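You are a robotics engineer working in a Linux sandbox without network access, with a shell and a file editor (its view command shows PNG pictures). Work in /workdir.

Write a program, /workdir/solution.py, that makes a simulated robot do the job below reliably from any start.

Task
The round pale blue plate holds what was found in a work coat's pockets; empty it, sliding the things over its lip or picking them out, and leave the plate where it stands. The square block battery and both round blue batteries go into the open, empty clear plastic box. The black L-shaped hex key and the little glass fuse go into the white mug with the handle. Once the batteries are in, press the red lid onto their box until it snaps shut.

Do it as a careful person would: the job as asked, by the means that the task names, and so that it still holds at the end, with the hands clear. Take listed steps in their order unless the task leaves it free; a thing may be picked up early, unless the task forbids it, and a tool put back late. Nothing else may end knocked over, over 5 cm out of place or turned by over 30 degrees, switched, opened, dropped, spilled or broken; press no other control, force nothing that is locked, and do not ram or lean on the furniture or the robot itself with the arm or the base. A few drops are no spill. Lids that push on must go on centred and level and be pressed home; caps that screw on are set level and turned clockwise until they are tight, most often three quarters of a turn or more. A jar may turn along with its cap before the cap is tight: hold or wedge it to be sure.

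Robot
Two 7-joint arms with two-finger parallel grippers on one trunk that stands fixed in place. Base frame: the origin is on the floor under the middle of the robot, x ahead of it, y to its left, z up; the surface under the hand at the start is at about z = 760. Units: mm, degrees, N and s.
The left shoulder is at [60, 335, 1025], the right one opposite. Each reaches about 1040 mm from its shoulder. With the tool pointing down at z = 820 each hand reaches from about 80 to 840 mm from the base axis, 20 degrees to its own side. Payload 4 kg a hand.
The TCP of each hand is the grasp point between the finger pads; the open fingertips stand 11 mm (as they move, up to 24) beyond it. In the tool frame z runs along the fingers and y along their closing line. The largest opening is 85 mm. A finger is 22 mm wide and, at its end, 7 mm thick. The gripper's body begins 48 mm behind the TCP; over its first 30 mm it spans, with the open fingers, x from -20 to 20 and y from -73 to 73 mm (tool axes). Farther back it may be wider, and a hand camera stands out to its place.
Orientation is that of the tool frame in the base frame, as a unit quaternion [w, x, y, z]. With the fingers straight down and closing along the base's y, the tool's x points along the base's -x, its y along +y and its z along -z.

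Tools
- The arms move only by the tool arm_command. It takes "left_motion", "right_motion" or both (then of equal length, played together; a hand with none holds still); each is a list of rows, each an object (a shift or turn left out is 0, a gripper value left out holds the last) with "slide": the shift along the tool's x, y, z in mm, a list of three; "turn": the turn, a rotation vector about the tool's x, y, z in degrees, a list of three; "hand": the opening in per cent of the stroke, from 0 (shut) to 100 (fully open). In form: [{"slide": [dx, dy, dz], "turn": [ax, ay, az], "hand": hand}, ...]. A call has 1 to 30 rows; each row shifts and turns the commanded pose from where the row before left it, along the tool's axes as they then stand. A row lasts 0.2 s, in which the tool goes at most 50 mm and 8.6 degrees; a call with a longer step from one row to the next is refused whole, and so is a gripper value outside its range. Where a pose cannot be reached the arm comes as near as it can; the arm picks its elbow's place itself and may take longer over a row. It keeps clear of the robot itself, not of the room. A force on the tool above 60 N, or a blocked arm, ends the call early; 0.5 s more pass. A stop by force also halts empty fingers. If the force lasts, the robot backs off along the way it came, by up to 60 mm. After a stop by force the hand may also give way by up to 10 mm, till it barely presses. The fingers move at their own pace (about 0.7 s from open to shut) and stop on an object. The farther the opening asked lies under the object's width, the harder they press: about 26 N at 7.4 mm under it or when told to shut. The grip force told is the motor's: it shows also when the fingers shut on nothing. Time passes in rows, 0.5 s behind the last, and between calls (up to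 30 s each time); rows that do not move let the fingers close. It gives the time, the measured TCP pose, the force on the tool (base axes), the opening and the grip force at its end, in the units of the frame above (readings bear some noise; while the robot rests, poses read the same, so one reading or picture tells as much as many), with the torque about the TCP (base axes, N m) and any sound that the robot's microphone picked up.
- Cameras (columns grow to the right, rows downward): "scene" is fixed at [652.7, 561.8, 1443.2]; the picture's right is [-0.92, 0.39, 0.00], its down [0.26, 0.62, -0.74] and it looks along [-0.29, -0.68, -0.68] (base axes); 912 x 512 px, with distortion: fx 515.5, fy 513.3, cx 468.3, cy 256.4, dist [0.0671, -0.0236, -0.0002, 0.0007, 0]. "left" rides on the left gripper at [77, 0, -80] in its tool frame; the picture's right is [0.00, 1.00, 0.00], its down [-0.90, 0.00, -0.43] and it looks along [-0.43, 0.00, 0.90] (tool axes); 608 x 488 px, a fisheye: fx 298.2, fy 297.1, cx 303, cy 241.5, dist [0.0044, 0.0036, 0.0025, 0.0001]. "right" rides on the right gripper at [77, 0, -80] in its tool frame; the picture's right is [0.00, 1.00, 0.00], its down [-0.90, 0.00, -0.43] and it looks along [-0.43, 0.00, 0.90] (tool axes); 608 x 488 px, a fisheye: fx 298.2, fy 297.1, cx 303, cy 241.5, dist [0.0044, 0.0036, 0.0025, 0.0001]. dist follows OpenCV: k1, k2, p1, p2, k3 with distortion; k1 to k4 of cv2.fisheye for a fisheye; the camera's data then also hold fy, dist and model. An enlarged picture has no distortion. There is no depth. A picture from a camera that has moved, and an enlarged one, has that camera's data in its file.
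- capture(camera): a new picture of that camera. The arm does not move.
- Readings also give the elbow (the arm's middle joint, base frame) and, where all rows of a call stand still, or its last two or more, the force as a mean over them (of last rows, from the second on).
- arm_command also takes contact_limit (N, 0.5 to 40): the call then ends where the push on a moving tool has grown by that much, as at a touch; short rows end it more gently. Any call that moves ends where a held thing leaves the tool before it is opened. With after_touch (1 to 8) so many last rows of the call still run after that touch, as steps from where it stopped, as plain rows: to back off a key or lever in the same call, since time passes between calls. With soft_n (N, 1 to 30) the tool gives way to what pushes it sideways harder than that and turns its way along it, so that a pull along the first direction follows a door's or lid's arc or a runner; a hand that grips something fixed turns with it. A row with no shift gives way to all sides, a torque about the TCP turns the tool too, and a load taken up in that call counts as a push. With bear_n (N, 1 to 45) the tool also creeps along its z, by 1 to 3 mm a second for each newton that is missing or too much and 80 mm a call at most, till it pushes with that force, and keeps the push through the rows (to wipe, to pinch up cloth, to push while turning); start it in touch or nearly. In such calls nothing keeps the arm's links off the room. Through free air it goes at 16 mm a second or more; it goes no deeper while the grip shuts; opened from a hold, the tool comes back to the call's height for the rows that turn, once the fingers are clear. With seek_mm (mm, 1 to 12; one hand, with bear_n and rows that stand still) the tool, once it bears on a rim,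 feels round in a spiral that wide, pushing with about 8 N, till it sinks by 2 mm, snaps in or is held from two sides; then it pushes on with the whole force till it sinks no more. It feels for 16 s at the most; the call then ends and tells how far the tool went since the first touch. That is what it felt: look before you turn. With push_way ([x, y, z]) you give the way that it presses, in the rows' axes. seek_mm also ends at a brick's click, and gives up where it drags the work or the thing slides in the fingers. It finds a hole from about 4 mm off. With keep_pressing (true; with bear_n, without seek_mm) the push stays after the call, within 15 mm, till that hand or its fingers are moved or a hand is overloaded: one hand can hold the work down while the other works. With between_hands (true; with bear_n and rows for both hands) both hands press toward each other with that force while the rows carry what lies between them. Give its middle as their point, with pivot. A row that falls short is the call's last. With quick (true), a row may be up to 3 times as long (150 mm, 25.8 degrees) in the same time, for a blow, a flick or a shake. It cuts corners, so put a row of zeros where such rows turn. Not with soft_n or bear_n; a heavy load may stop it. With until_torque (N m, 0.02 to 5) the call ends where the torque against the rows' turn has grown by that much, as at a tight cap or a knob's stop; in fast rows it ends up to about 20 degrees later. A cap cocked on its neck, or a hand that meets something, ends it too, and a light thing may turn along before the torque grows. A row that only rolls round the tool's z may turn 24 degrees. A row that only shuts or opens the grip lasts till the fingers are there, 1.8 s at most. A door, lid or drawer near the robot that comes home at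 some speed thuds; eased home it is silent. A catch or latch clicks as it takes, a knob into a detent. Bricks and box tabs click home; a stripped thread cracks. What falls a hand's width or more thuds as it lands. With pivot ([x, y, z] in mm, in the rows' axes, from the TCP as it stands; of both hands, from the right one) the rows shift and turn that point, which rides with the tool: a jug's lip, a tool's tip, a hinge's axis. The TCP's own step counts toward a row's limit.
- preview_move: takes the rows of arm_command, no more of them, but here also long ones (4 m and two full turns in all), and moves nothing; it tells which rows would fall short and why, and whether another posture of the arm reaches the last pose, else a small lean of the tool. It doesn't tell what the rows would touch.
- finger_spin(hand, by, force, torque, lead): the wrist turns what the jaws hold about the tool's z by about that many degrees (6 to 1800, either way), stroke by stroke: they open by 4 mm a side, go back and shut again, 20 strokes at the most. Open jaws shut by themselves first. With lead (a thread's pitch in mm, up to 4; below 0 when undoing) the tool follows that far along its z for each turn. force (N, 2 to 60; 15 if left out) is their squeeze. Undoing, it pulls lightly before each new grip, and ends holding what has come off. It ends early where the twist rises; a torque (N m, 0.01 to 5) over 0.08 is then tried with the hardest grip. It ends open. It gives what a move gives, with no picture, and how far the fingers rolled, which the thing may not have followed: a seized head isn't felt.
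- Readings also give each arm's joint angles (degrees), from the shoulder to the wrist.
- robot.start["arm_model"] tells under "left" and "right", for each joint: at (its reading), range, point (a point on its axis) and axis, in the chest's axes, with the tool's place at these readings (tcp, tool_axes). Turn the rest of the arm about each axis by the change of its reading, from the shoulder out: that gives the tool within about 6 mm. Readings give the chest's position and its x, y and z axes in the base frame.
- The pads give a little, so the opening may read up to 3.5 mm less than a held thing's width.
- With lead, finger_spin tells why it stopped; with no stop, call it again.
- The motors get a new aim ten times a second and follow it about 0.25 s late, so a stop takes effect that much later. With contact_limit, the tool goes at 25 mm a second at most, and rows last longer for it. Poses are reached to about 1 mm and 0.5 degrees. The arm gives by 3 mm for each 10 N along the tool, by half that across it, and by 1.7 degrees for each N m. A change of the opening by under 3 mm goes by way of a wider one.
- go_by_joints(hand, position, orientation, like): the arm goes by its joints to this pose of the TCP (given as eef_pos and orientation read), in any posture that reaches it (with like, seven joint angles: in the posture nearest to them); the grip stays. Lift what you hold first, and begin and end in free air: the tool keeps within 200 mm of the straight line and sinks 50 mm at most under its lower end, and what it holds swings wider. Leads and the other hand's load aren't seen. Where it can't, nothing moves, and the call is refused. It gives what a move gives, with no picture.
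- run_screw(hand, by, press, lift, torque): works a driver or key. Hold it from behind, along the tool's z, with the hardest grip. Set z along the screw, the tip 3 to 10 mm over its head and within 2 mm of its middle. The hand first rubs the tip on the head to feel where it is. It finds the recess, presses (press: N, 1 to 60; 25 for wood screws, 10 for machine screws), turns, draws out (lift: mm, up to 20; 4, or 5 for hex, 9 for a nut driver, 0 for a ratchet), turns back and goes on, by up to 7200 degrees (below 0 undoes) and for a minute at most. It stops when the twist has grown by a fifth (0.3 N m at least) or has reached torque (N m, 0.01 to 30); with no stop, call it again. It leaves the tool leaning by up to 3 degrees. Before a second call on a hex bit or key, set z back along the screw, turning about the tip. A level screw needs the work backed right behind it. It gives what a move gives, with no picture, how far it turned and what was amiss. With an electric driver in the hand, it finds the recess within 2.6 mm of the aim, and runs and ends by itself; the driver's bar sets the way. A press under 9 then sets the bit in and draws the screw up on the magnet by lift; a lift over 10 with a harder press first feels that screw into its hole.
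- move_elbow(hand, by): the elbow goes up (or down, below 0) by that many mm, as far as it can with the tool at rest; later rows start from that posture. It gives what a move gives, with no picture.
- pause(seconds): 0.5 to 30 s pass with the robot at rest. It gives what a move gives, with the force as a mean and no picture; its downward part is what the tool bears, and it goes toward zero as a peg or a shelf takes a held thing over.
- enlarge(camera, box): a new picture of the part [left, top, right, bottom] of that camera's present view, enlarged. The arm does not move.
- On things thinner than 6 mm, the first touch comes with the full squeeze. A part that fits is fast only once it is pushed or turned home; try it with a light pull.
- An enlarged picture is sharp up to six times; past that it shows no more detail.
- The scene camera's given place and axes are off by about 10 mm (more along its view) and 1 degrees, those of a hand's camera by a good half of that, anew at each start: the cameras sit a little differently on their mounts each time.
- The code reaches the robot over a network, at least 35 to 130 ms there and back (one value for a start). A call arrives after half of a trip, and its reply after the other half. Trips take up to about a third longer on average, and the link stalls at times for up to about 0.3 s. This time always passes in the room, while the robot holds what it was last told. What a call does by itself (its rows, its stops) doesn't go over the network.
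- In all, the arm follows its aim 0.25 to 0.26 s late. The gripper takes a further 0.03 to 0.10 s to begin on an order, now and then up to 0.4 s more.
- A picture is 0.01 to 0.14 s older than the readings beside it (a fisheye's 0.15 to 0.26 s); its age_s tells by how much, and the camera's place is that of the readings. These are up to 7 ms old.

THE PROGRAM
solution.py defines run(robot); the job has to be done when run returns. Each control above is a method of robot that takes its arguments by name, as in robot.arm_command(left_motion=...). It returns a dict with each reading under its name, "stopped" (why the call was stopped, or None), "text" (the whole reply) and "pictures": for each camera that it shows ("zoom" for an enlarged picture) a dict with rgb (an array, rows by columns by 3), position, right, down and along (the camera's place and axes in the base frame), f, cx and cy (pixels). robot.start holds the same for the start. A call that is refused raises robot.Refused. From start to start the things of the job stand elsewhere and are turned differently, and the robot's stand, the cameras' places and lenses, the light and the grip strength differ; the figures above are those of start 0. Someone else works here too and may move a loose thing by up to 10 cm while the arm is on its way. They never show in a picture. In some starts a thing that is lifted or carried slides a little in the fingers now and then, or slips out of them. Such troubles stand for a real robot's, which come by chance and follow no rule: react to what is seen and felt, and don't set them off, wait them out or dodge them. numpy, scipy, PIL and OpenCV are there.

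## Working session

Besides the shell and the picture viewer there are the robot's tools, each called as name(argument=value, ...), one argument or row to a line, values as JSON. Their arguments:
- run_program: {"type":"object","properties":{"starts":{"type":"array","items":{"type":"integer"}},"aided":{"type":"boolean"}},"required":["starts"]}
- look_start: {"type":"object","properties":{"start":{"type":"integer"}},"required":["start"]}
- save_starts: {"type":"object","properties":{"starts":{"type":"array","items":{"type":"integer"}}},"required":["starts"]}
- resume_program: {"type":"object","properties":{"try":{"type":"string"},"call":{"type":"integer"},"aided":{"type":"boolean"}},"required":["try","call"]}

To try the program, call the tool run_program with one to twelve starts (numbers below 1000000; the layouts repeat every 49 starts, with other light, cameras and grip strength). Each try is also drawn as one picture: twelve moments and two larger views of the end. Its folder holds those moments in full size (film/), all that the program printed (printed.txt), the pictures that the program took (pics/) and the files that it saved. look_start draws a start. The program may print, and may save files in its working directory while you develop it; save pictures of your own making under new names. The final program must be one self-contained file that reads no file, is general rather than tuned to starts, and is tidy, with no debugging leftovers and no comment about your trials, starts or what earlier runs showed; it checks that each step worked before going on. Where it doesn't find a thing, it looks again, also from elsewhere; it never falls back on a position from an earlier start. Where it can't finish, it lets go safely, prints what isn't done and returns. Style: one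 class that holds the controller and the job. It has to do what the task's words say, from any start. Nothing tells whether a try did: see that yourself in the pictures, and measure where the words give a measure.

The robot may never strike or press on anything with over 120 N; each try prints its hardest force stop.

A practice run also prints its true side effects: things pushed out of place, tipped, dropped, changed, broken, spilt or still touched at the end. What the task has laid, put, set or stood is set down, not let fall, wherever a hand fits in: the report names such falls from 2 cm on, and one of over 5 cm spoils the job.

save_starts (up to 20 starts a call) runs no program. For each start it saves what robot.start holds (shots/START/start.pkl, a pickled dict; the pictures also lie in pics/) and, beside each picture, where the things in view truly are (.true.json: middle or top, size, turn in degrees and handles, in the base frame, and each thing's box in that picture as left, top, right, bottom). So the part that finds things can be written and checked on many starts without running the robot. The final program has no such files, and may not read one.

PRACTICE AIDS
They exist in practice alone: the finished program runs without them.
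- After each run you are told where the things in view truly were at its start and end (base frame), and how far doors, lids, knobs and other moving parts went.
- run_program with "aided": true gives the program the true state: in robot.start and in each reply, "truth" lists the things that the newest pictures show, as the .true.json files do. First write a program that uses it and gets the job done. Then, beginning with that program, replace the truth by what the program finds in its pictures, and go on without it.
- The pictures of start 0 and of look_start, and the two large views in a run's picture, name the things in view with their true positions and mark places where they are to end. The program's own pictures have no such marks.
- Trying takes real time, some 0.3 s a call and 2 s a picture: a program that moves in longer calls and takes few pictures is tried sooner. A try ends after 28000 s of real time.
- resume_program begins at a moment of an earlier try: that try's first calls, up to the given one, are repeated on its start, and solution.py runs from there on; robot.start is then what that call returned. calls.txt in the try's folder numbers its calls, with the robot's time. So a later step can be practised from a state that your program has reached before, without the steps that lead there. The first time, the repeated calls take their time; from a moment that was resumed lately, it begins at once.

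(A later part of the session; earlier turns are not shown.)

```bash
cd /workdir/dev; cat p_head.py p_vis.py p_move.py
```

```text
"""Empty the pocket plate: batteries into the box, fuse and key into the mug, lid onto the box.

Units are mm, degrees and N in the base frame. A tool attitude is (yaw, pitch): at (0, 0) the
fingers point down and the camera is on the robot's side; a positive pitch raises the camera.
"""
from itertools import combinations, product
from types import SimpleNamespace

import cv2
import numpy as np
from scipy.optimize import least_squares
from scipy.spatial.transform import Rotation

TABLE = 760.0
CLEAR = TABLE + 155             # the TCP's height on its ways over the bench
UP = np.array([0.0, 0.0, 1.0])
SIDE = {'left': 1, 'right': -1}
STROKE = 85.0
TIP = 24.0                      # from the TCP to the ends of nearly shut fingers
FINGER = 11.0                   # half of a finger's width
SHOULDER = np.array([60.0, 335.0, 1025.0])
UPPER_ARM, FOREARM, WRIST = 420.8, 314.3, 309.5
EASY_JOINTS = np.array([165, 118, 165, 138, 165, 108, 160])
CAMERA = np.array([77.0, 0.0, -80.0])

# Shapes of the things; heights count from what they stand on.
PLATE = SimpleNamespace(radius=113.0, rim=28.0, floor=4.3, flat=65.0, slope=0.48)
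MUG = SimpleNamespace(radius=39.8, rim=95.0, floor=7.0)
BOX = SimpleNamespace(length=161.2, width=90.0, corner=26.5, rim=60.6, floor=4.0)
LID = SimpleNamespace(length=171.5, width=98.0, corner=32.0, top=27.0, recess=23.0, skirt=10.0,
                      border=12.0, pinch=42.5, seated=4.6)
BLOCK = (48.0, 26.0, 18.0)
CELL = (50.0, 14.0, 14.0)
FUSE = (32.0, 6.3, 6.3)
KEY = (95.0, 36.0, 5.0)
NAMES = {'cell': 'the round batteries', 'block': 'the block battery', 'fuse': 'the glass fuse',
         'key': 'the hex key'}
HOMES = {'cell': 'box', 'block': 'box', 'fuse': 'mug', 'key': 'mug'}
SURE = 0.6                      # share of an outline that has to lie on edges


def heading(yaw):
    """Level unit vector that is turned by yaw from the x axis."""
    return np.array([np.cos(np.radians(yaw)), np.sin(np.radians(yaw)), 0.0])


def spin(yaw, pitch=0.0, roll=0.0):
    return Rotation.from_euler('ZYX', [yaw, pitch, roll], degrees=True).as_matrix()


def attitude(yaw, pitch=0.0, roll=0.0):
    """The tool's axes, as columns."""
    return spin(yaw, pitch, roll) @ np.diag([-1.0, 1.0, -1.0])


def angles_of(axes):
    """Yaw, pitch and roll of the tool's axes."""
    return Rotation.from_matrix(axes @ attitude(0)).as_euler('ZYX', degrees=True)


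def easy_yaw(hand, yaw):
    """The yaw or its opposite, whichever keeps the wrist farther from its stops."""
    return nearest(yaw, SIDE[hand] * 115, 180)


def nearest(angle, to, period=360.0):
    """The angle, give or take whole periods, that lies nearest to another."""
    return to + (angle - to + period / 2) % period - period / 2


def at_height(point, z):
    return np.array([point[0], point[1], z], float)


def level_span(vectors):
    return np.hypot(vectors[..., 0], vectors[..., 1])


def apart(a, b):
    """Level distance between two points."""
    return float(np.hypot(a[0] - b[0], a[1] - b[1]))


def on_plane(eye, directions, z):
    """Where lines from an eye reach a height."""
    return eye + directions * (z - eye[2]) / directions[..., 2:]


def lattice(*spans):
    """All combinations of the given coordinates, one point to a row."""
    return np.stack(np.meshgrid(*spans, indexing='ij'), -1).reshape(-1, len(spans)).astype(float)


def floor_grid(middle, reach, step):
    """A level square of points round a middle; its rows run along x, its columns along y."""
    span = np.arange(-round(reach / step), round(reach / step) + 1) * step
    return (middle + lattice(span, span, [0])).reshape(len(span), len(span), 3)


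def posture(hand, place, angles):
    """Joint angles for a tool pose with the elbow at its highest, and the span up to the wrist."""
    side, axes = SIDE[hand], attitude(*angles)
    reach = place - WRIST * axes[:, 2] - SHOULDER * [1, side, 1]
    span = np.linalg.norm(reach)
    cosines = [(span ** 2 + UPPER_ARM ** 2 - FOREARM ** 2) / (2 * UPPER_ARM * span),
               (span ** 2 - UPPER_ARM ** 2 - FOREARM ** 2) / (2 * UPPER_ARM * FOREARM)]
    rise, elbow = np.degrees(np.arccos(np.clip(cosines, -1, 1)))
    bearing = np.degrees(np.arctan2(reach[1], reach[0]))
    lean = np.degrees(np.arccos(reach[2] / span)) - rise
    wrist = spin(bearing, lean + elbow).T @ axes @ spin(180)
    twist, bend, roll = Rotation.from_matrix(wrist).as_euler('ZYZ', degrees=True)
    if abs(twist) > 90:
        twist, bend, roll = nearest(twist, 0, 180), -bend, nearest(roll + 180, 0)
    return np.array([-side * bearing, lean, 0, elbow, side * twist, bend, side * roll]), span


def strain(hand, place, angles):
    """By how far a pose lies outside the arm's comfortable reach."""
    joints, span = posture(hand, place, angles)
    return max(0.0, span - 720) + 3 * np.maximum(0, np.abs(joints) - EASY_JOINTS).sum()


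def remount(view, mount):
    """Set a view's camera pose: the one told, with the mount's three shifts and three turns."""
    place, axes = view.told
    view.place = place + axes @ mount[:3]
    view.axes = axes @ Rotation.from_rotvec(mount[3:], degrees=True).as_matrix()


def project(view, points):
    """Pixels of points in a hand camera's fisheye picture."""
    local = (points - view.place) @ view.axes
    off = np.hypot(local[..., 0], local[..., 1]) + 1e-9
    angle = np.arctan2(off, local[..., 2])
    bent = angle * np.polyval([*view.dist[::-1], 1.0], np.minimum(angle, 1.6) ** 2)
    return local[..., :2] * (bent / off)[..., None] * view.focal + view.centre


def rays(view, pixels):
    """Directions in which a hand camera sees the pixels."""
    flat = (pixels - view.centre) / view.focal
    bent = np.linalg.norm(flat, axis=-1) + 1e-9
    angle = bent
    for _ in range(5):
        angle = bent / np.polyval([*view.dist[::-1], 1.0], angle ** 2)
    local = np.concatenate([flat * (np.sin(angle) / bent)[..., None], np.cos(angle)[..., None]], -1)
    return local @ view.axes.T


def sample(image, pixels):
    """Values of an image at an array of pixels, zero outside it."""
    grid = pixels.reshape(-1, pixels.shape[-2], 2).astype(np.float32)
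    values = cv2.remap(image, grid, None, cv2.INTER_LINEAR, borderMode=cv2.BORDER_CONSTANT)
    return values.reshape(pixels.shape[:-1] + image.shape[2:])


def unhidden(view):
    """1 where the picture shows the room, 0 where the gripper or the lens's rim hides it."""
    free = np.zeros(view.rgb.shape[:2], np.float32)
    cv2.circle(free, np.rint(view.centre).astype(int), 310, 1.0, -1)
    place, axes = view.tool
    half, tip = view.opening / 2, TIP + 2 - 13 * (view.opening / STROKE) ** 3
    finger = np.array([(13, half - 1, tip), (13, half + 9, tip), (14, half + 19, -8), (20, half + 23, -26),
                       (22, 80, -62), (22, 80, -90), (22, 8, -90), (14, half - 2, -25), (-13, half - 1, -15),
                       (-13, half - 1, tip)])
    for side in (1, -1):
        corners = project(view, place + (finger * [1, side, 1]) @ axes.T)
        cv2.fillPoly(free, [np.rint(corners).astype(np.int32)], 0.0)
    free[-65:] = free[:3] = free[:, :3] = free[:, -3:] = 0
    return free


def disc(width):
    return cv2.getStructuringElement(cv2.MORPH_ELLIPSE, (int(width) | 1,) * 2)


def tones(view, tint):
    """Measures of colour that do not depend on how bright the light is; 'battery' runs from -1 to 1."""
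    logs = np.log(cv2.GaussianBlur(view.rgb.astype(np.float32), (0, 0), 0.6) + 8) - np.float32(tint)
    red, green, blue = cv2.split(logs)
    violet = blue - green - 0.12 * np.maximum(blue - red, 0)
    over_print = disc(8 * view.focal[0] / max(view.place[2] - TABLE - 30, 100))
    battery = cv2.morphologyEx(cv2.morphologyEx(violet, cv2.MORPH_OPEN, disc(3)), cv2.MORPH_CLOSE, over_print)
    lid = np.clip(red - green + np.minimum(blue - green, 0), 0, 0.6)
    return {'blue': blue - red, 'red': lid, 'grey': -np.abs(blue - red + 0.1),
            'pale': logs.min(axis=2), 'dark': -logs.max(axis=2), 'battery': np.clip((battery - 0.16) / 0.06, -1, 1)}


def outline(tone, length, width, corner, rings=((0, 0),), spacing=4.0):
    """A rounded block as rings of (height, inset), with the tone that is stronger inside than round it."""
    points, normals = [], []
    for quarter, (across, along) in enumerate([(length, width), (width, length)] * 2):
        straight = np.arange(spacing / 2, along - 2 * corner, spacing) - along / 2 + corner
        arc = np.linspace(0, 90, int(corner * np.pi / 2 / spacing) + 2)[:-1]
        outward = np.array([heading(0)] * len(straight) + [heading(angle) for angle in arc])
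        core = np.c_[np.full(len(outward), across / 2 - corner),
                     np.r_[straight, np.full(len(arc), along / 2 - corner)], np.zeros(len(outward))]
        points.append((core + corner * outward) @ spin(90 * quarter).T)
        normals.append(outward @ spin(90 * quarter).T)
    points, normals = np.vstack(points), np.vstack(normals)
    return SimpleNamespace(tone=tone, normals=normals, yaws=[0] if length == width else range(0, 180, 3),
                           rings=np.array([points + height * UP - inset * normals for height, inset in rings]))


OUTLINES = {
    'plate': outline('blue', 2 * PLATE.radius, 2 * PLATE.radius, PLATE.radius),
    'mug': outline('pale', 2 * MUG.radius, 2 * MUG.radius, MUG.radius, ((0, 0), (5 - MUG.rim, 1)), 3),
    'box': outline('pale', BOX.length, BOX.width, BOX.corner),
    'lid': outline('red', LID.length, LID.width, LID.corner, ((0, 4), (-1.2, 1.2), (-4, 0), (-16, 0))),
}


BATTERIES = [('cell', CELL, outline('battery', 39, 14, 1, ((0, 0), (5, 2), (-5, 2)), 2.5)),
             ('block', (26, 18, 48), outline('battery', 26, 18, 2, ((21, 0), (-24, 0)), 2.5)),
             ('block', (48, 26, 18), outline('battery', 45, 26, 2, ((9, 0), (-9, 0)), 2.5)),
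             ('block', (48, 18, 26), outline('battery', 45, 18, 2, ((13, 0), (-13, 0)), 2.5))]


def stroke(start, end, flank, ends_there):
    """Points and weights that add up to 1 along a thin line, and to less if it is wider or runs on."""
    spine = np.linspace([*start, 0], [*end, 0], 8)
    along = (spine[-1] - spine[0]) / np.linalg.norm(spine[-1] - spine[0])
    across = np.cross(UP, along)
    points = [spine + offset * across for offset in (1, -1, flank, -flank)]
    points.append(spine[-1] + np.linspace(5, 9, 8)[:, None] * along)
    return np.vstack(points), np.repeat([0.5, 0.5, -0.5, -0.5, -0.8 * ends_there], 8) / 8


def key_strokes(side):
    """The hex key round the middle of its long leg; the bend lies ahead, the short leg to one side."""
    half = KEY[0] / 2
    return [stroke((-3, 0), (2 - half, 0), 6, True), stroke((0, 0), (half - 11, 0), 6, False),
            stroke((half - 2.5, 9 * side), (half - 2.5, (KEY[1] - 5) * side), 6, True)]


SHAFTS = {'fuse': outline('dark', FUSE[0], 6.8, 1, spacing=2.5), 'key': outline('dark', KEY[0], 5.5, 1, spacing=2.5)}
STROKES = {'fuse': {1: [stroke((3 * end, 0), (14.5 * end, 0), 6.5, True) for end in (1, -1)]},
           'key': {side: key_strokes(side) for side in (1, -1)}}


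def stand_out(chart, seen, level, width=13):
    """0 to 1: how far a map rises above its surroundings in narrow marks, measured by a level."""
    around = cv2.morphologyEx(np.where(seen, chart, 99), cv2.MORPH_OPEN, disc(width))
    return np.tanh(np.maximum(chart - around, 0) / level)


def rating(parts):
    """How well all strokes of a figure match."""
    return (np.mean(parts, axis=0) + np.min(parts, axis=0)) / 2


def correlate(chart, points, weights):
    """For each cell of a map, the weighted sum of the cells that lie at the points from it."""
    cells = np.rint(points[:, :2]).astype(int)
    low = np.minimum(cells.min(axis=0), 0)
    kernel = np.zeros(np.maximum(cells.max(axis=0), 0) - low + 1, np.float32)
    np.add.at(kernel, tuple((cells - low).T), weights)
    return cv2.filter2D(chart, -1, kernel, anchor=(-low[1], -low[0]), borderType=cv2.BORDER_CONSTANT)


def chart(views, images, grid):
    """The mean of what the views' images show at the grid's points."""
    pixels = [project(view, grid) for view in views]
    seen = [sample(view.free, at) for view, at in zip(views, pixels)]
    total = sum(sample(image, at) * part for image, at, part in zip(images, pixels, seen))
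    return total / np.maximum(sum(seen), 1e-3)


def yaw_of(axes):
    return float(np.degrees(np.arctan2(axes[1, 0], axes[0, 0])))


def silhouette(shape, at, axes, eye):
    """Points and outward normals of the edge that a shape shows to an eye."""
    eye = (eye - at) @ axes
    flat = eye + (shape.rings - eye) * (eye[2] / (eye[2] - shape.rings[..., 2:]))
    outermost = np.argmax(np.sum(flat * shape.normals, axis=2), axis=0)
    return at + shape.rings[outermost, np.arange(len(outermost))] @ axes.T, shape.normals @ axes.T


def scan_outline(views, shape, middle, reach):
    """The place at the middle's height and the yaw at which a level outline meets the most edges."""
    step, size = 2.0, np.linalg.norm(shape.rings[0], axis=1).max() + 2
    grid = floor_grid(middle, reach + size, step)
    field, count = np.zeros((2, *grid.shape[:2]), np.float32), 0.5
    for view in views:
        pixels = project(view, grid)
        slope = -np.array(np.gradient(cv2.GaussianBlur(sample(view.tones[shape.tone], pixels), (0, 0), 0.8)))
        seen = cv2.erode(sample(view.free, pixels), None)
        field += seen * slope / (np.hypot(*slope) + 0.05)
        count = count + seen
    field, near, finds = np.float32(field / count), np.linalg.norm(grid - middle, axis=2) <= reach, []
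    for yaw in shape.yaws:
        points, normals = shape.rings[0] @ spin(yaw).T / step, shape.normals @ spin(yaw).T
        score = near * sum(correlate(field[axis], points, normals[:, axis]) for axis in (0, 1))
        finds.append((score.max(), grid[np.unravel_index(score.argmax(), score.shape)], yaw))
    return max(finds, key=lambda find: find[0])[1:]


def fit_outline(views, shape, at, axes, freedom, reaches=(5, 3, 2, 2)):
    """Draw a pose to the edges in the views, within its freedom to shift along and turn about its axes.

    Gives the place, the axes and the share of the outline in sight that lies on an edge.
    """
    own = np.kron(np.eye(2), axes)
    change, stiffness = np.zeros(6), own @ np.diag(2.0 / np.square(freedom)) @ own.T
    for reach in reaches:
        rows, gaps, strengths = [], [], []
        for view in views:
            points, normals = silhouette(shape, at, axes, view.place)
            steps = np.linspace(-reach, reach, 33)
            pixels = project(view, points[:, None] + normals[:, None] * steps[:, None])
            slope = -np.gradient(sample(view.tones[shape.tone], pixels), axis=1)
            slope /= np.linalg.norm(pixels[:, 17] - pixels[:, 16], axis=1)[:, None]
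            peak = np.argmax(slope * (1 - 0.4 * (steps / reach) ** 2), axis=1)
            strength = slope[np.arange(len(peak)), peak]
            crest = np.maximum(slope - 0.6 * strength[:, None], 1e-9) * (abs(steps - steps[peak, None]) < 1.5)
            edges = points + normals * (crest @ steps / crest.sum(axis=1))[:, None]
            across = np.cross(edges - view.place, np.cross(axes[:, 2], normals))
            across /= np.linalg.norm(across, axis=1)[:, None]
            seen = sample(view.free, pixels).min(axis=1) > 0.99
            rows.append(np.c_[across, np.radians(np.cross(points - at, across))][seen])
            gaps.append(np.sum(across * (edges - points), axis=1)[seen])
            strengths.append(strength[seen])
        rows, gaps, strengths = np.vstack(rows), np.concatenate(gaps), np.concatenate(strengths)
        step = np.zeros(6)
        for slack in (reach, reach / 2, reach / 4, reach / 4):
            weighted = rows.T * np.clip(strengths / 0.08, 0, 1) / (1 + ((gaps - rows @ step) / slack) ** 2) ** 2
            step = np.linalg.solve(weighted @ rows + stiffness, weighted @ gaps - stiffness @ change)
        change += step
        at, axes = at + step[:3], Rotation.from_rotvec(step[3:], degrees=True).as_matrix() @ axes
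    on_edge = (strengths > 0.03) & (abs(gaps - rows @ step) < 1.2)
    return at, axes, on_edge.sum() / max(len(on_edge), 0.5 * len(shape.normals))


def find_outline(kind, views, middle, reach):
    """The best match for the plate, mug, box or lid within reach of a middle. Only the lid may lie tilted."""
    at, yaw = scan_outline(views, OUTLINES[kind], middle, reach)
    rise, tilt, reaches = (10, 8, (12, 8, 5, 3, 2, 2)) if kind == 'lid' else (3, 0.01, (5, 3, 2, 2))
    at, axes, share = fit_outline(views, OUTLINES[kind], at, spin(yaw), [20, 20, rise, tilt, tilt, 20], reaches)
    return SimpleNamespace(at=at, axes=axes, yaw=yaw_of(axes), share=share)


def body(thing):
    """Points that cover a small thing's top."""
    length, width, height = thing.size
    if thing.kind == 'key':
        flat = np.vstack([lattice(np.arange(0, length, 2.0), [-2.5, 2.5]),
                          lattice([length - 5, length], thing.side * np.arange(0, width - 2, 2.0))]) - [length / 2, 0]
    else:
        flat = lattice(np.linspace(-length / 2, length / 2, 25), np.linspace(-width / 2, width / 2, 7))
    return thing.at + np.c_[flat, np.full(len(flat), height / 2)] @ spin(thing.yaw).T


class Job:
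    """Drives the arms, finds the things in the hand cameras' pictures and does the job."""

    def __init__(self, robot):
        self.robot = robot
        self.reading = dict(robot.start)
        self.snapped = False
        self.mount = {hand: np.zeros(6) for hand in SIDE}
        self.tint = {hand: np.zeros(3) for hand in SIDE}
        self.survey = []
        self.plate = self.box = self.mug = self.lid = None
        self.contents = {'box': 0.0, 'mug': 0.0}
        self.held = {}
        self.misses = []
        self.losses = []

    # ------------------------------------------------------------------ arms

    def call(self, control, **arguments):
        reply = getattr(self.robot, control)(**arguments)
        self.reading.update(reply)
        if any(line.startswith('heard') and 'snap' in line for line in reply['text'].splitlines()):
            self.snapped = True
        return reply

    def place(self, hand):
        return np.array(self.reading[hand + '_eef_pos'], float)

    def axes(self, hand):
        w, x, y, z = self.reading[hand + '_orientation']
        return Rotation.from_quat([x, y, z, w]).as_matrix()

    def angles(self, hand):
        return angles_of(self.axes(hand))

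    def width(self, hand):
        return self.reading[hand + '_width']

    def move_hands(self, goals, step=45.0, **options):
        """Straight moves to {hand: (place, angles)}; gives the reason for a stop, or None."""
        legs = {}
        for hand, (place, angles) in goals.items():
            start = self.angles(hand)
            end = start if angles is None else nearest(np.r_[angles, 0.0][:3], start)
            legs[hand] = place - self.place(hand), start, end
        count = max(max(np.linalg.norm(shift) / step, np.linalg.norm(end - start) / 7.5, 1)
                    for shift, start, end in legs.values())
        count = int(np.ceil(count))
        motions = {}
        for hand, (shift, start, end) in legs.items():
            frames = [attitude(*between) for between in np.linspace(start, end, count + 1)]
            motions[hand] = [{'slide': (a.T @ shift / count).tolist(),
                              'turn': Rotation.from_matrix(a.T @ b).as_rotvec(degrees=True).tolist()}
                             for a, b in zip(frames, frames[1:])]
        for first in range(0, count, 22):
            rows = {hand + '_motion': motion[first:first + 22] for hand, motion in motions.items()}
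            stopped = self.call('arm_command', **rows, **options)['stopped']
            if stopped:
                return stopped
        return None

    def move(self, hand, place, angles=None, **options):
        return self.move_hands({hand: (np.asarray(place, float), angles)}, **options)

    def shift(self, hand, by, **options):
        return self.move(hand, self.place(hand) + by, **options)

    def settle(self, hand, place, angles=None, within=0.9, **options):
        """Move, then trim until the measured place is right; tells whether it got there."""
        if self.move(hand, place, angles, **options):
            return False
        for _ in range(3):
            error = place - self.place(hand)
            if np.linalg.norm(error) < within or self.shift(hand, 0.7 * error):
                break
        return np.linalg.norm(place - self.place(hand)) < within + 2

    def swing(self, hand, place, angles):
        """Go through free air into the elbow-up posture, so that no joint winds up to its stop."""
        x, y, z, w = Rotation.from_matrix(attitude(*angles)).as_quat()
        try:
            return self.call('go_by_joints', hand=hand, position=place.tolist(), orientation=[w, x, y, z],
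                             like=np.clip(posture(hand, place, angles)[0], -170, 170).tolist())['stopped']
        except self.robot.Refused:
            return self.move(hand, place, angles, step=35)

    def travel(self, hand, place, angles, height=CLEAR, opening=None):
        """Go to a pose by way of a height that clears the bench; tells whether it got there."""
        here = self.place(hand)
        far = apart(here, place) > 25 or abs(nearest(angles[0] - self.angles(hand)[0], 0)) > 20
        if far and here[2] < height - 10 and self.move(hand, at_height(here, height), step=30):
            return False
        if opening is not None and abs(self.width(hand) - opening) > 1.5:
            self.grip(hand, opening)
        if far and self.swing(hand, at_height(place, max(height, place[2])), angles):
            return False
        if (not far or place[2] < height) and self.move(hand, place, angles, step=30):
            return False
        return np.linalg.norm(place - self.place(hand)) < 12

    def lower(self, hand, z, past, limit=2.5, step=1.0):
        """Go down, by `past` beyond z at most, until the tool touches; gives the height over z.

        A stop well above z is tried once more, as the force's noise can pass for a touch.
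        """
        goal = at_height(self.place(hand), z - past)
        for _ in range(2):
            stopped = self.move(hand, goal, step=step, contact_limit=limit)
            if not stopped or 'left the tool' in stopped or self.place(hand)[2] < z + 1.2:
                break
        return self.place(hand)[2] - z

    def grip(self, hand, opening):
        row = {'hand': float(np.clip(100 * opening / STROKE, 0, 100))}
        self.call('arm_command', **{hand + '_motion': [row]})
        return self.width(hand)

    def holds(self, hand):
        """Whether the fingers still press on the thing that they took; notes where it was lost."""
        if hand in self.held and (abs(self.width(hand) - self.held[hand].across) > 2.5
                                  or self.reading[hand + '_gripper_force'] < 4):
            del self.held[hand]
            self.losses.append(at_height(self.place(hand), TABLE))
        return hand in self.held

    def let_go(self, hand, opening):
        self.held.pop(hand, None)
        self.grip(hand, opening)

    def park(self, hand):
        """Take a hand up and to its own side, out of the other one's way."""
        place = np.array([400.0, 380.0 * SIDE[hand], 1050.0])
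        if np.linalg.norm(place - self.place(hand)) > 20:
            self.travel(hand, place, (SIDE[hand] * 90, 0), CLEAR + 50)
```

```bash
cd /workdir/dev; cat p_see0.py p_see1.py p_see2.py
```

```text
    # --------------------------------------------------------------- cameras

    def view_of(self, hand, picture):
        """A hand camera's picture with the poses of the camera and the tool."""
        view = SimpleNamespace(
            hand=hand, rgb=picture['rgb'], dist=np.array(picture['dist']),
            focal=np.array([picture['f'], picture['fy']]), centre=np.array([picture['cx'], picture['cy']]),
            told=(np.array(picture['position'], float),
                  np.stack([picture['right'], picture['down'], picture['along']], 1)),
            tool=(self.place(hand), self.axes(hand)), opening=self.width(hand))
        return self.develop(view)

    def develop(self, view):
        """Work what is known of the camera's mount and colour cast into a view."""
        remount(view, self.mount[view.hand])
        view.free, view.tones = unhidden(view), tones(view, self.tint[view.hand])
        return view

    def look(self, *hands):
        """New views of the given hands' cameras, taken at rest."""
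        self.call('pause', seconds=0.5)
        return [self.view_of(hand, self.call('capture', camera=hand)['pictures'][hand]) for hand in hands]

    def look_down(self, hand, target, height, aside=(0, 0), yaw=None):
        """A view from that height over a target; an empty hand opens to be out of the picture."""
        eye = target + height * UP + [aside[0], SIDE[hand] * aside[1], 0]
        yaws = [SIDE[hand] * turn for turn in (90, 135, 45, 180, 0)]
        leans = product(yaws if yaw is None else [yaw] + yaws, (20, 5, 35))
        place, angles = min(((eye - attitude(*lean) @ CAMERA, lean) for lean in leans),
                            key=lambda pose: strain(hand, *pose))
        self.travel(hand, place, angles, opening=None if self.holds(hand) else STROKE)
        return self.look(hand)

    def look_twice(self, hand, target, height):
        """Two views of a target, so that glare and tall things can be told from what lies there."""
        return self.look_down(hand, target, height, (0, 50)) + self.look_down(hand, target, height, (45, -25))

    def find_plate(self):
        """Find the plate in the first pictures, or else from high over the bench."""
        views = [self.view_of(hand, self.robot.start['pictures'][hand]) for hand in SIDE]
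        for x in (350, 550, None):
            plate = max((find_outline('plate', [view], np.array([450, 0, TABLE + PLATE.rim]), 400)
                         for view in views), key=lambda find: find.share)
            if plate.share > SURE:
                self.plate = at_height(plate.at, TABLE)
                return True
            if x:
                views = self.look_down('left', np.array([x, 150, TABLE]), 400)
        return False

    def survey_bench(self):
        """Look round with both hands; the views also tell how the cameras sit on their mounts."""
        spots = {'left': self.plate + [40, 230, 0], 'right': self.plate + [10, -150, 0]}
        for x, y, z, yaw, pitch in ((0, 30, 250, 90, 20), (0, 0, 180, 45, 5), (30, 0, 220, 15, 20),
                                    (30, 0, 270, 10, 0), (0, 0, 200, 100, -8), (-20, 0, 170, 135, 10),
                                    (-30, 0, 230, 180, -5)):
            goals = {hand: (spot + [x, SIDE[hand] * y, z], (SIDE[hand] * yaw, pitch))
                     for hand, spot in spots.items()}
            if self.survey:
                self.move_hands(goals)
            else:
                for hand in sorted(SIDE, key=lambda hand: SIDE[hand] * self.place(hand)[1]):
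                    self.travel(hand, *goals[hand])
            self.survey += self.look(*SIDE)
        for hand, spot in spots.items():
            views = [view for view in self.survey if view.hand == hand]
            self.calibrate(hand, views, spot)
            self.balance(hand, views)
        self.survey = [self.develop(view) for view in self.survey]
        self.plate = at_height(find_outline('plate', self.survey, self.plate + PLATE.rim * UP, 130).at, TABLE)
        self.box, self.mug, self.lid = (
            find_outline(kind, self.survey, self.plate + height * UP, 450)
            for kind, height in (('box', BOX.rim + 3), ('mug', MUG.rim), ('lid', LID.top)))


    def calibrate(self, hand, views, spot):
        """Find the mount's error that makes the rays to the same specks of the bench meet."""
        sift = cv2.SIFT_create(1500, contrastThreshold=0.015, enable_precise_upscale=True)
        grid, specks, pairs = floor_grid(spot, 300, 0.9), [], []
        for view in views:
            pixels = project(view, grid)
            marks, codes = sift.detectAndCompute(sample(cv2.cvtColor(view.rgb, cv2.COLOR_RGB2GRAY), pixels),
                                                 (sample(view.free, pixels) > 0.99).astype(np.uint8))
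            places = grid[0, 0] + [[0.9 * mark.pt[1], 0.9 * mark.pt[0], 0] for mark in marks]
            specks.append((view, places, codes))
        for (a, places_a, codes_a), (b, places_b, codes_b) in combinations(specks, 2):
            same = np.array([(best.queryIdx, best.trainIdx) for best, second
                             in cv2.BFMatcher().knnMatch(codes_a, codes_b, 2)
                             if best.distance < 0.75 * second.distance], int).reshape(-1, 2)
            places_a, places_b = places_a[same[:, 0]], places_b[same[:, 1]]
            near = np.linalg.norm(places_a - places_b, axis=1) < 35
            pairs.append((a, b, project(a, places_a[near]), project(b, places_b[near])))

        def misses(mount):
            gaps = []
            for view in views:
                remount(view, mount)
            for a, b, pixels_a, pixels_b in pairs:
                ray_a, ray_b, base = rays(a, pixels_a), rays(b, pixels_b), b.place - a.place
                scale = np.hypot(*(np.linalg.norm(np.cross(base, ray), axis=1) for ray in (ray_a, ray_b)))
                gaps.append(a.focal[0] * (np.cross(ray_a, ray_b) @ base) / scale)
            return np.concatenate([*gaps, mount / [20, 20, 20, 2, 2, 2]])

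        for slack in (2.0, 0.3):
            self.mount[hand] = least_squares(misses, self.mount[hand], loss='cauchy', f_scale=slack).x

    def balance(self, hand, views):
        """Take the camera's colour cast from the plate."""
        grid = floor_grid(self.plate + 10 * UP, 65, 4)
        colours = np.concatenate([sample(view.rgb, project(view, grid))[sample(view.free, project(view, grid)) > 0.99]
                                  for view in views])
        logs = np.log(colours + 8.0)
        self.tint[hand] = np.median(logs - logs[:, 1:2], axis=0) - [-0.17, 0, 0.09]

    def update(self, kind, hand, views):
        """See where the box, mug or lid is now, from higher up if need be; tells whether it has stayed."""
        before = getattr(self, kind)
        found = find_outline(kind, views, before.at, 130)
        stayed = found.share > SURE
        for height, reach in ((220, 200), (320, 450)):
            if found.share <= SURE:
                found = find_outline(kind, self.look_twice(hand, before.at, height), before.at, reach)
        if found.share > SURE:
            setattr(self, kind, found)
        turned = kind != 'mug' and abs(nearest(found.yaw - before.yaw, 0, 180)) > 15
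        return stayed and apart(found.at, before.at) < 15 and not turned

    # ---------------------------------------------------------- small things

    def ground(self, points):
        """Height of the plate or the table under the points."""
        radius = level_span(points - self.plate)
        dish = PLATE.floor + PLATE.slope * np.maximum(0, radius - PLATE.flat)
        return TABLE + np.where(radius < PLATE.radius, dish, 0)

    def on_ground(self, points, lift):
        return np.concatenate([points[..., :2], self.ground(points)[..., None] + lift], axis=-1)

    def at_large(self, points):
        """Which of the points lie neither in the box nor in the mug."""
        local = np.abs((points - self.box.at) @ self.box.axes)
        boxed = (local[..., 0] < BOX.length / 2 - 10) & (local[..., 1] < BOX.width / 2 - 8)
        return ~boxed & (level_span(points - self.mug.at) > MUG.radius)

    def fit_battery(self, views, masks, form, at, yaw):
        """A battery of one form drawn to its edges, rated by the blue area that it accounts for."""
        kind, size, shape = form
        axes, freedom = spin(yaw), [20, 20, 0.01, 0.01, 0.01, 40]
        for reaches in ((9, 6), (3, 2)):
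            at, axes, _ = fit_outline(views, shape, self.on_ground(at, size[2] / 2), axes, freedom, reaches)
        thing = SimpleNamespace(kind=kind, size=size, form=form, at=at, yaw=yaw_of(axes), covers=[])
        areas, blues = [], []
        for view, mask in zip(views, masks):
            cover = np.zeros(mask.shape, np.uint8)
            corners = project(view, at + shape.rings.reshape(-1, 3) @ axes.T)
            cv2.fillConvexPoly(cover, cv2.convexHull(np.rint(corners).astype(np.int32)), 1)
            thing.covers.append(cv2.dilate(cover, None, iterations=3) > 0)
            areas.append(mask[cover > 0].sum() * (np.linalg.norm(at - view.place) / view.focal[0]) ** 2)
            blues += list(view.tones['blue'][(cover > 0) & (mask > 0)])
        deep = np.clip((np.percentile(blues or [0], 70) - 0.88) / 0.15, -1, 1)
        thing.score = np.mean(areas) * (1 + 0.25 * (deep if kind == 'cell' else -deep))
        if kind == 'cell':
            ends = at + lattice([-27, -24, -22, 22, 24, 27], [-3, 0, 3], [2]) @ axes.T
            grey = chart(views, [view.tones['grey'] for view in views], ends.reshape(2, -1, 3))
            thing.at = at + 6 * axes[:, 0] * np.sign(grey[1].mean() - grey[0].mean())
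        return thing

    def find_batteries(self, views, middle, reach, forms=BATTERIES):
        """The batteries within reach of a middle; the blue patches are accounted for one by one."""
        grid = self.on_ground(floor_grid(middle, reach + 30, 1.5), 12)
        near = (level_span(grid - middle) <= reach) & self.at_large(grid)
        masks, found = [view.tones['battery'] * (view.free > 0) for view in views], []
        for _ in range(6):
            share = chart(views, [np.maximum(mask, 0) for mask in masks], grid)
            share = cv2.GaussianBlur(share, (0, 0), 4) * near
            if share.max() < 0.3:
                break
            seed = grid[np.unravel_index(share.argmax(), share.shape)]
            thing = max((self.fit_battery(views, masks, form, seed, yaw)
                         for form in forms for yaw in range(0, 180, 30)), key=lambda fit: fit.score)
            near &= np.linalg.norm(grid - seed, axis=2) > 8
            if thing.score > 150:
                if self.at_large(thing.at):
                    found.append(thing)
                for mask, cover in zip(masks, thing.covers):
                    mask[cover] = 0
        return found

    def marks(self, view, grid):
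        """Two maps of the thin marks on the ground, the dark and the light grey ones; NaN where hidden."""
        pixels = project(view, grid)
        at_rim = on_plane(view.place, grid - view.place, TABLE + PLATE.rim)
        seen = sample(view.free * (cv2.dilate(view.tones['battery'], disc(9)) < 0), pixels) > 0.99
        seen &= ((level_span(grid - self.plate) < PLATE.radius - 10)
                 | (level_span(at_rim - self.plate) > PLATE.radius + 4))
        dark = stand_out(sample(view.tones['dark'], pixels), seen, 0.6)
        grey = stand_out(sample(view.tones['grey'], pixels), seen, 0.2)
        black = cv2.dilate(cv2.morphologyEx(dark, cv2.MORPH_OPEN, disc(3)), disc(5))
        return np.where(seen, [dark, grey * np.clip((0.75 - black) / 0.25, 0, 1)], np.nan)

    def common_marks(self, views, grid):
        return np.nan_to_num(np.fmin.reduce([self.marks(view, grid) for view in views])).astype(np.float32)

    def find_thin(self, views, kind, middle, reach, yaws=None):
        """The fuse or the key within reach of a middle. Off the plate, only new marks count."""
        grid = self.on_ground(floor_grid(middle, reach + (65 if kind == 'key' else 30), 1.0), 3)
        layer, near = int(kind == 'fuse'), (level_span(grid - middle) <= reach) & self.at_large(grid)
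        marks, off_plate = self.common_marks(views, grid)[layer], level_span(grid - self.plate) > PLATE.radius
        if (near & off_plate).any():
            old = np.array([self.marks(view, grid)[layer] for view in self.survey if view.hand == views[0].hand])
            old = np.nansum(old, axis=0) / np.maximum(np.isfinite(old).sum(axis=0), 1)
            marks = np.float32(np.maximum(marks - old * off_plate, 0))
        finds = []
        for side, strokes in STROKES[kind].items():
            for yaw in (range(0, 360, 4) if kind == 'key' else range(0, 180, 6)) if yaws is None else yaws:
                score = near * rating([correlate(marks, points @ spin(yaw).T, weights) for points, weights in strokes])
                finds.append((score.max(), side, np.unravel_index(score.argmax(), score.shape), yaw))
        score, side, cell, yaw = max(finds)
        at, axes, _ = fit_outline(views, SHAFTS[kind], grid[cell], spin(yaw), [0.5, 20, 0.01, 0.01, 0.01, 20], (3, 2))
        size = KEY if kind == 'key' else FUSE
        thing = SimpleNamespace(kind=kind, size=size, side=side, at=self.on_ground(at, size[2] / 2),
                                yaw=nearest(yaw_of(axes), yaw), score=score)
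        return [thing] if score > 0.35 else []

    def obstacles(self, views, thing, batteries):
        """Groups of top points of all that the hand has to miss round a thing."""
        grid = self.on_ground(floor_grid(thing.at, 90, 1.0), 3)
        marked = cv2.morphologyEx(self.common_marks(views, grid).max(axis=0), cv2.MORPH_OPEN, disc(3)) > 0.5
        thin = grid[::2, ::2][marked[::2, ::2]] + 3 * UP
        thin = thin[level_span(thin[:, None] - body(thing)).min(axis=1) > 6]
        rims = [OUTLINES[kind].rings[0] @ site.axes.T + site.at
                for kind, site in (('box', self.box), ('mug', self.mug), ('lid', self.lid))]
        return [thin, *rims, *(body(other) for other in batteries if other is not thing)]

    def locate(self, hand, kind):
        """The easiest thing of a kind and its obstacles: from the plate, from where one was lost, or round there."""
        spots = [(self.plate, 210, 100)] + [(place, 230, 160) for place in self.losses[:-3:-1]]
        spots += [(self.plate + [x, y * SIDE[hand], 0], 300, 260) for x, y in ((0, 200), (80, -30))]
        for middle, height, reach in spots:
            views = self.look_twice(hand, middle, height)
            plate = find_outline('plate', views, self.plate + PLATE.rim * UP, 130)
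            if middle is self.plate and plate.share > SURE:
                middle = self.plate = at_height(plate.at, TABLE)
            batteries = self.find_batteries(views, middle, reach)
            things = ([thing for thing in batteries if thing.kind == kind] if HOMES[kind] == 'box'
                      else self.find_thin(views, kind, middle, reach))
            if things:
                return min(((thing, self.obstacles(views, thing, batteries)) for thing in things),
                           key=lambda find: self.best_grasp(hand, *find).cost)
        return None, None

    def find_again(self, views, thing):
        """A thing as it shows from close by, or None if it has gone."""
        if HOMES[thing.kind] == 'box':
            finds = self.find_batteries(views, thing.at, 12, [thing.form])
        else:
            finds = self.find_thin(views, thing.kind, thing.at, 12, thing.yaw + np.arange(-16, 17, 4))
        return min(finds, key=lambda find: apart(find.at, thing.at), default=None)

    def blue_in_box(self, views):
        """For each patch of 2 by 2 mm of the box's floor that has a battery on it, how far along it lies."""
        local = lattice(np.arange(-66, 67, 2), np.arange(-36, 37, 2), [BOX.floor + 12 - BOX.rim])
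        blue = chart(views, [view.tones['battery'] for view in views], self.box.at + local @ self.box.axes.T)
        return local[blue > 0, 0]

    def marks_in_mug(self, view):
        """Area of the narrow light marks on the mug's floor, of which an empty mug has none."""
        grid = floor_grid(self.mug.at + (MUG.floor + 3 - MUG.rim) * UP, 50, 1.0)
        light = cv2.morphologyEx(-sample(view.tones['dark'], project(view, grid)), cv2.MORPH_TOPHAT, disc(9))
        return np.sum((light > 0.1) & (level_span(grid - self.mug.at) < MUG.radius - 6))

    def arrived(self, hand, kind):
        """Look into the box or the mug, and tell whether there is more in it than before."""
        home = HOMES[kind]
        for _ in range(2):
            views = self.look_down(hand, getattr(self, home).at, 170, yaw=self.angles(hand)[0])
            if self.update(home, hand, views):
                break
        amount = 4 * len(self.blue_in_box(views)) if home == 'box' else self.marks_in_mug(views[0])
        grown = amount > self.contents[home] + {'fuse': 40, 'key': 100}.get(kind, 150)
        self.contents[home] = amount
        return grown

    def key_in_hand(self, view, grasp):
        """The held key's points in the tool's axes, and by how much it has sunk round the pinch."""
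        key, (place, axes) = grasp.thing, grasp.taken
        pinch, frame = (at_height(grasp.tips, key.at[2]) - place) @ axes, axes.T @ spin(key.yaw)
        middle = (key.at - place) @ axes - pinch
        marks = cv2.GaussianBlur(stand_out(view.tones['dark'], view.free > 0, 0.6, 29) * view.free, (0, 0), 2)

        def posed(points, sink, roll, slide):
            return pinch + (points + middle @ frame + [slide, 0, 0]) @ (frame @ spin(0, sink, roll)).T

        def match(change):
            parts = [weights @ sample(marks, project(view, view.tool[0] + posed(points, *change) @ view.tool[1].T))
                     for points, weights in STROKES['key'][key.side][1:]]
            return rating(parts) - np.abs(change) @ [0.004, 0.004, 0.005]

        change = max(product(range(-9, 55, 3), range(-40, 41, 10), range(-4, 5, 2)), key=match)
        change = change if match(change) > 0.2 else (0, 0, 0)
        return posed((body(key) - key.at - key.size[2] / 2 * UP) @ spin(key.yaw), *change), change[0]

    @staticmethod
    def lid_in_hand(view, grasp):
        """The held lid's middle and axes in the tool's axes; it may have swung round the pinch."""
        (place, axes), (middle, frame) = view.tool, grasp.lid
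        fits = []
        for swing in (0, -8, 8, -16, 16):
            turn = axes @ spin(0, swing)
            fits.append(fit_outline([view], OUTLINES['lid'], place + axes @ (TIP * UP) + turn @ (middle - TIP * UP),
                                    turn @ frame, [3, 0.5, 1, 0.3, 3, 0.3], (8, 5, 3, 2, 2)))
        at, turned, share = max(fits, key=lambda fit: round(fit[2], 1))
        return ((at - place) @ axes, axes.T @ turned) if share > SURE else grasp.lid
```

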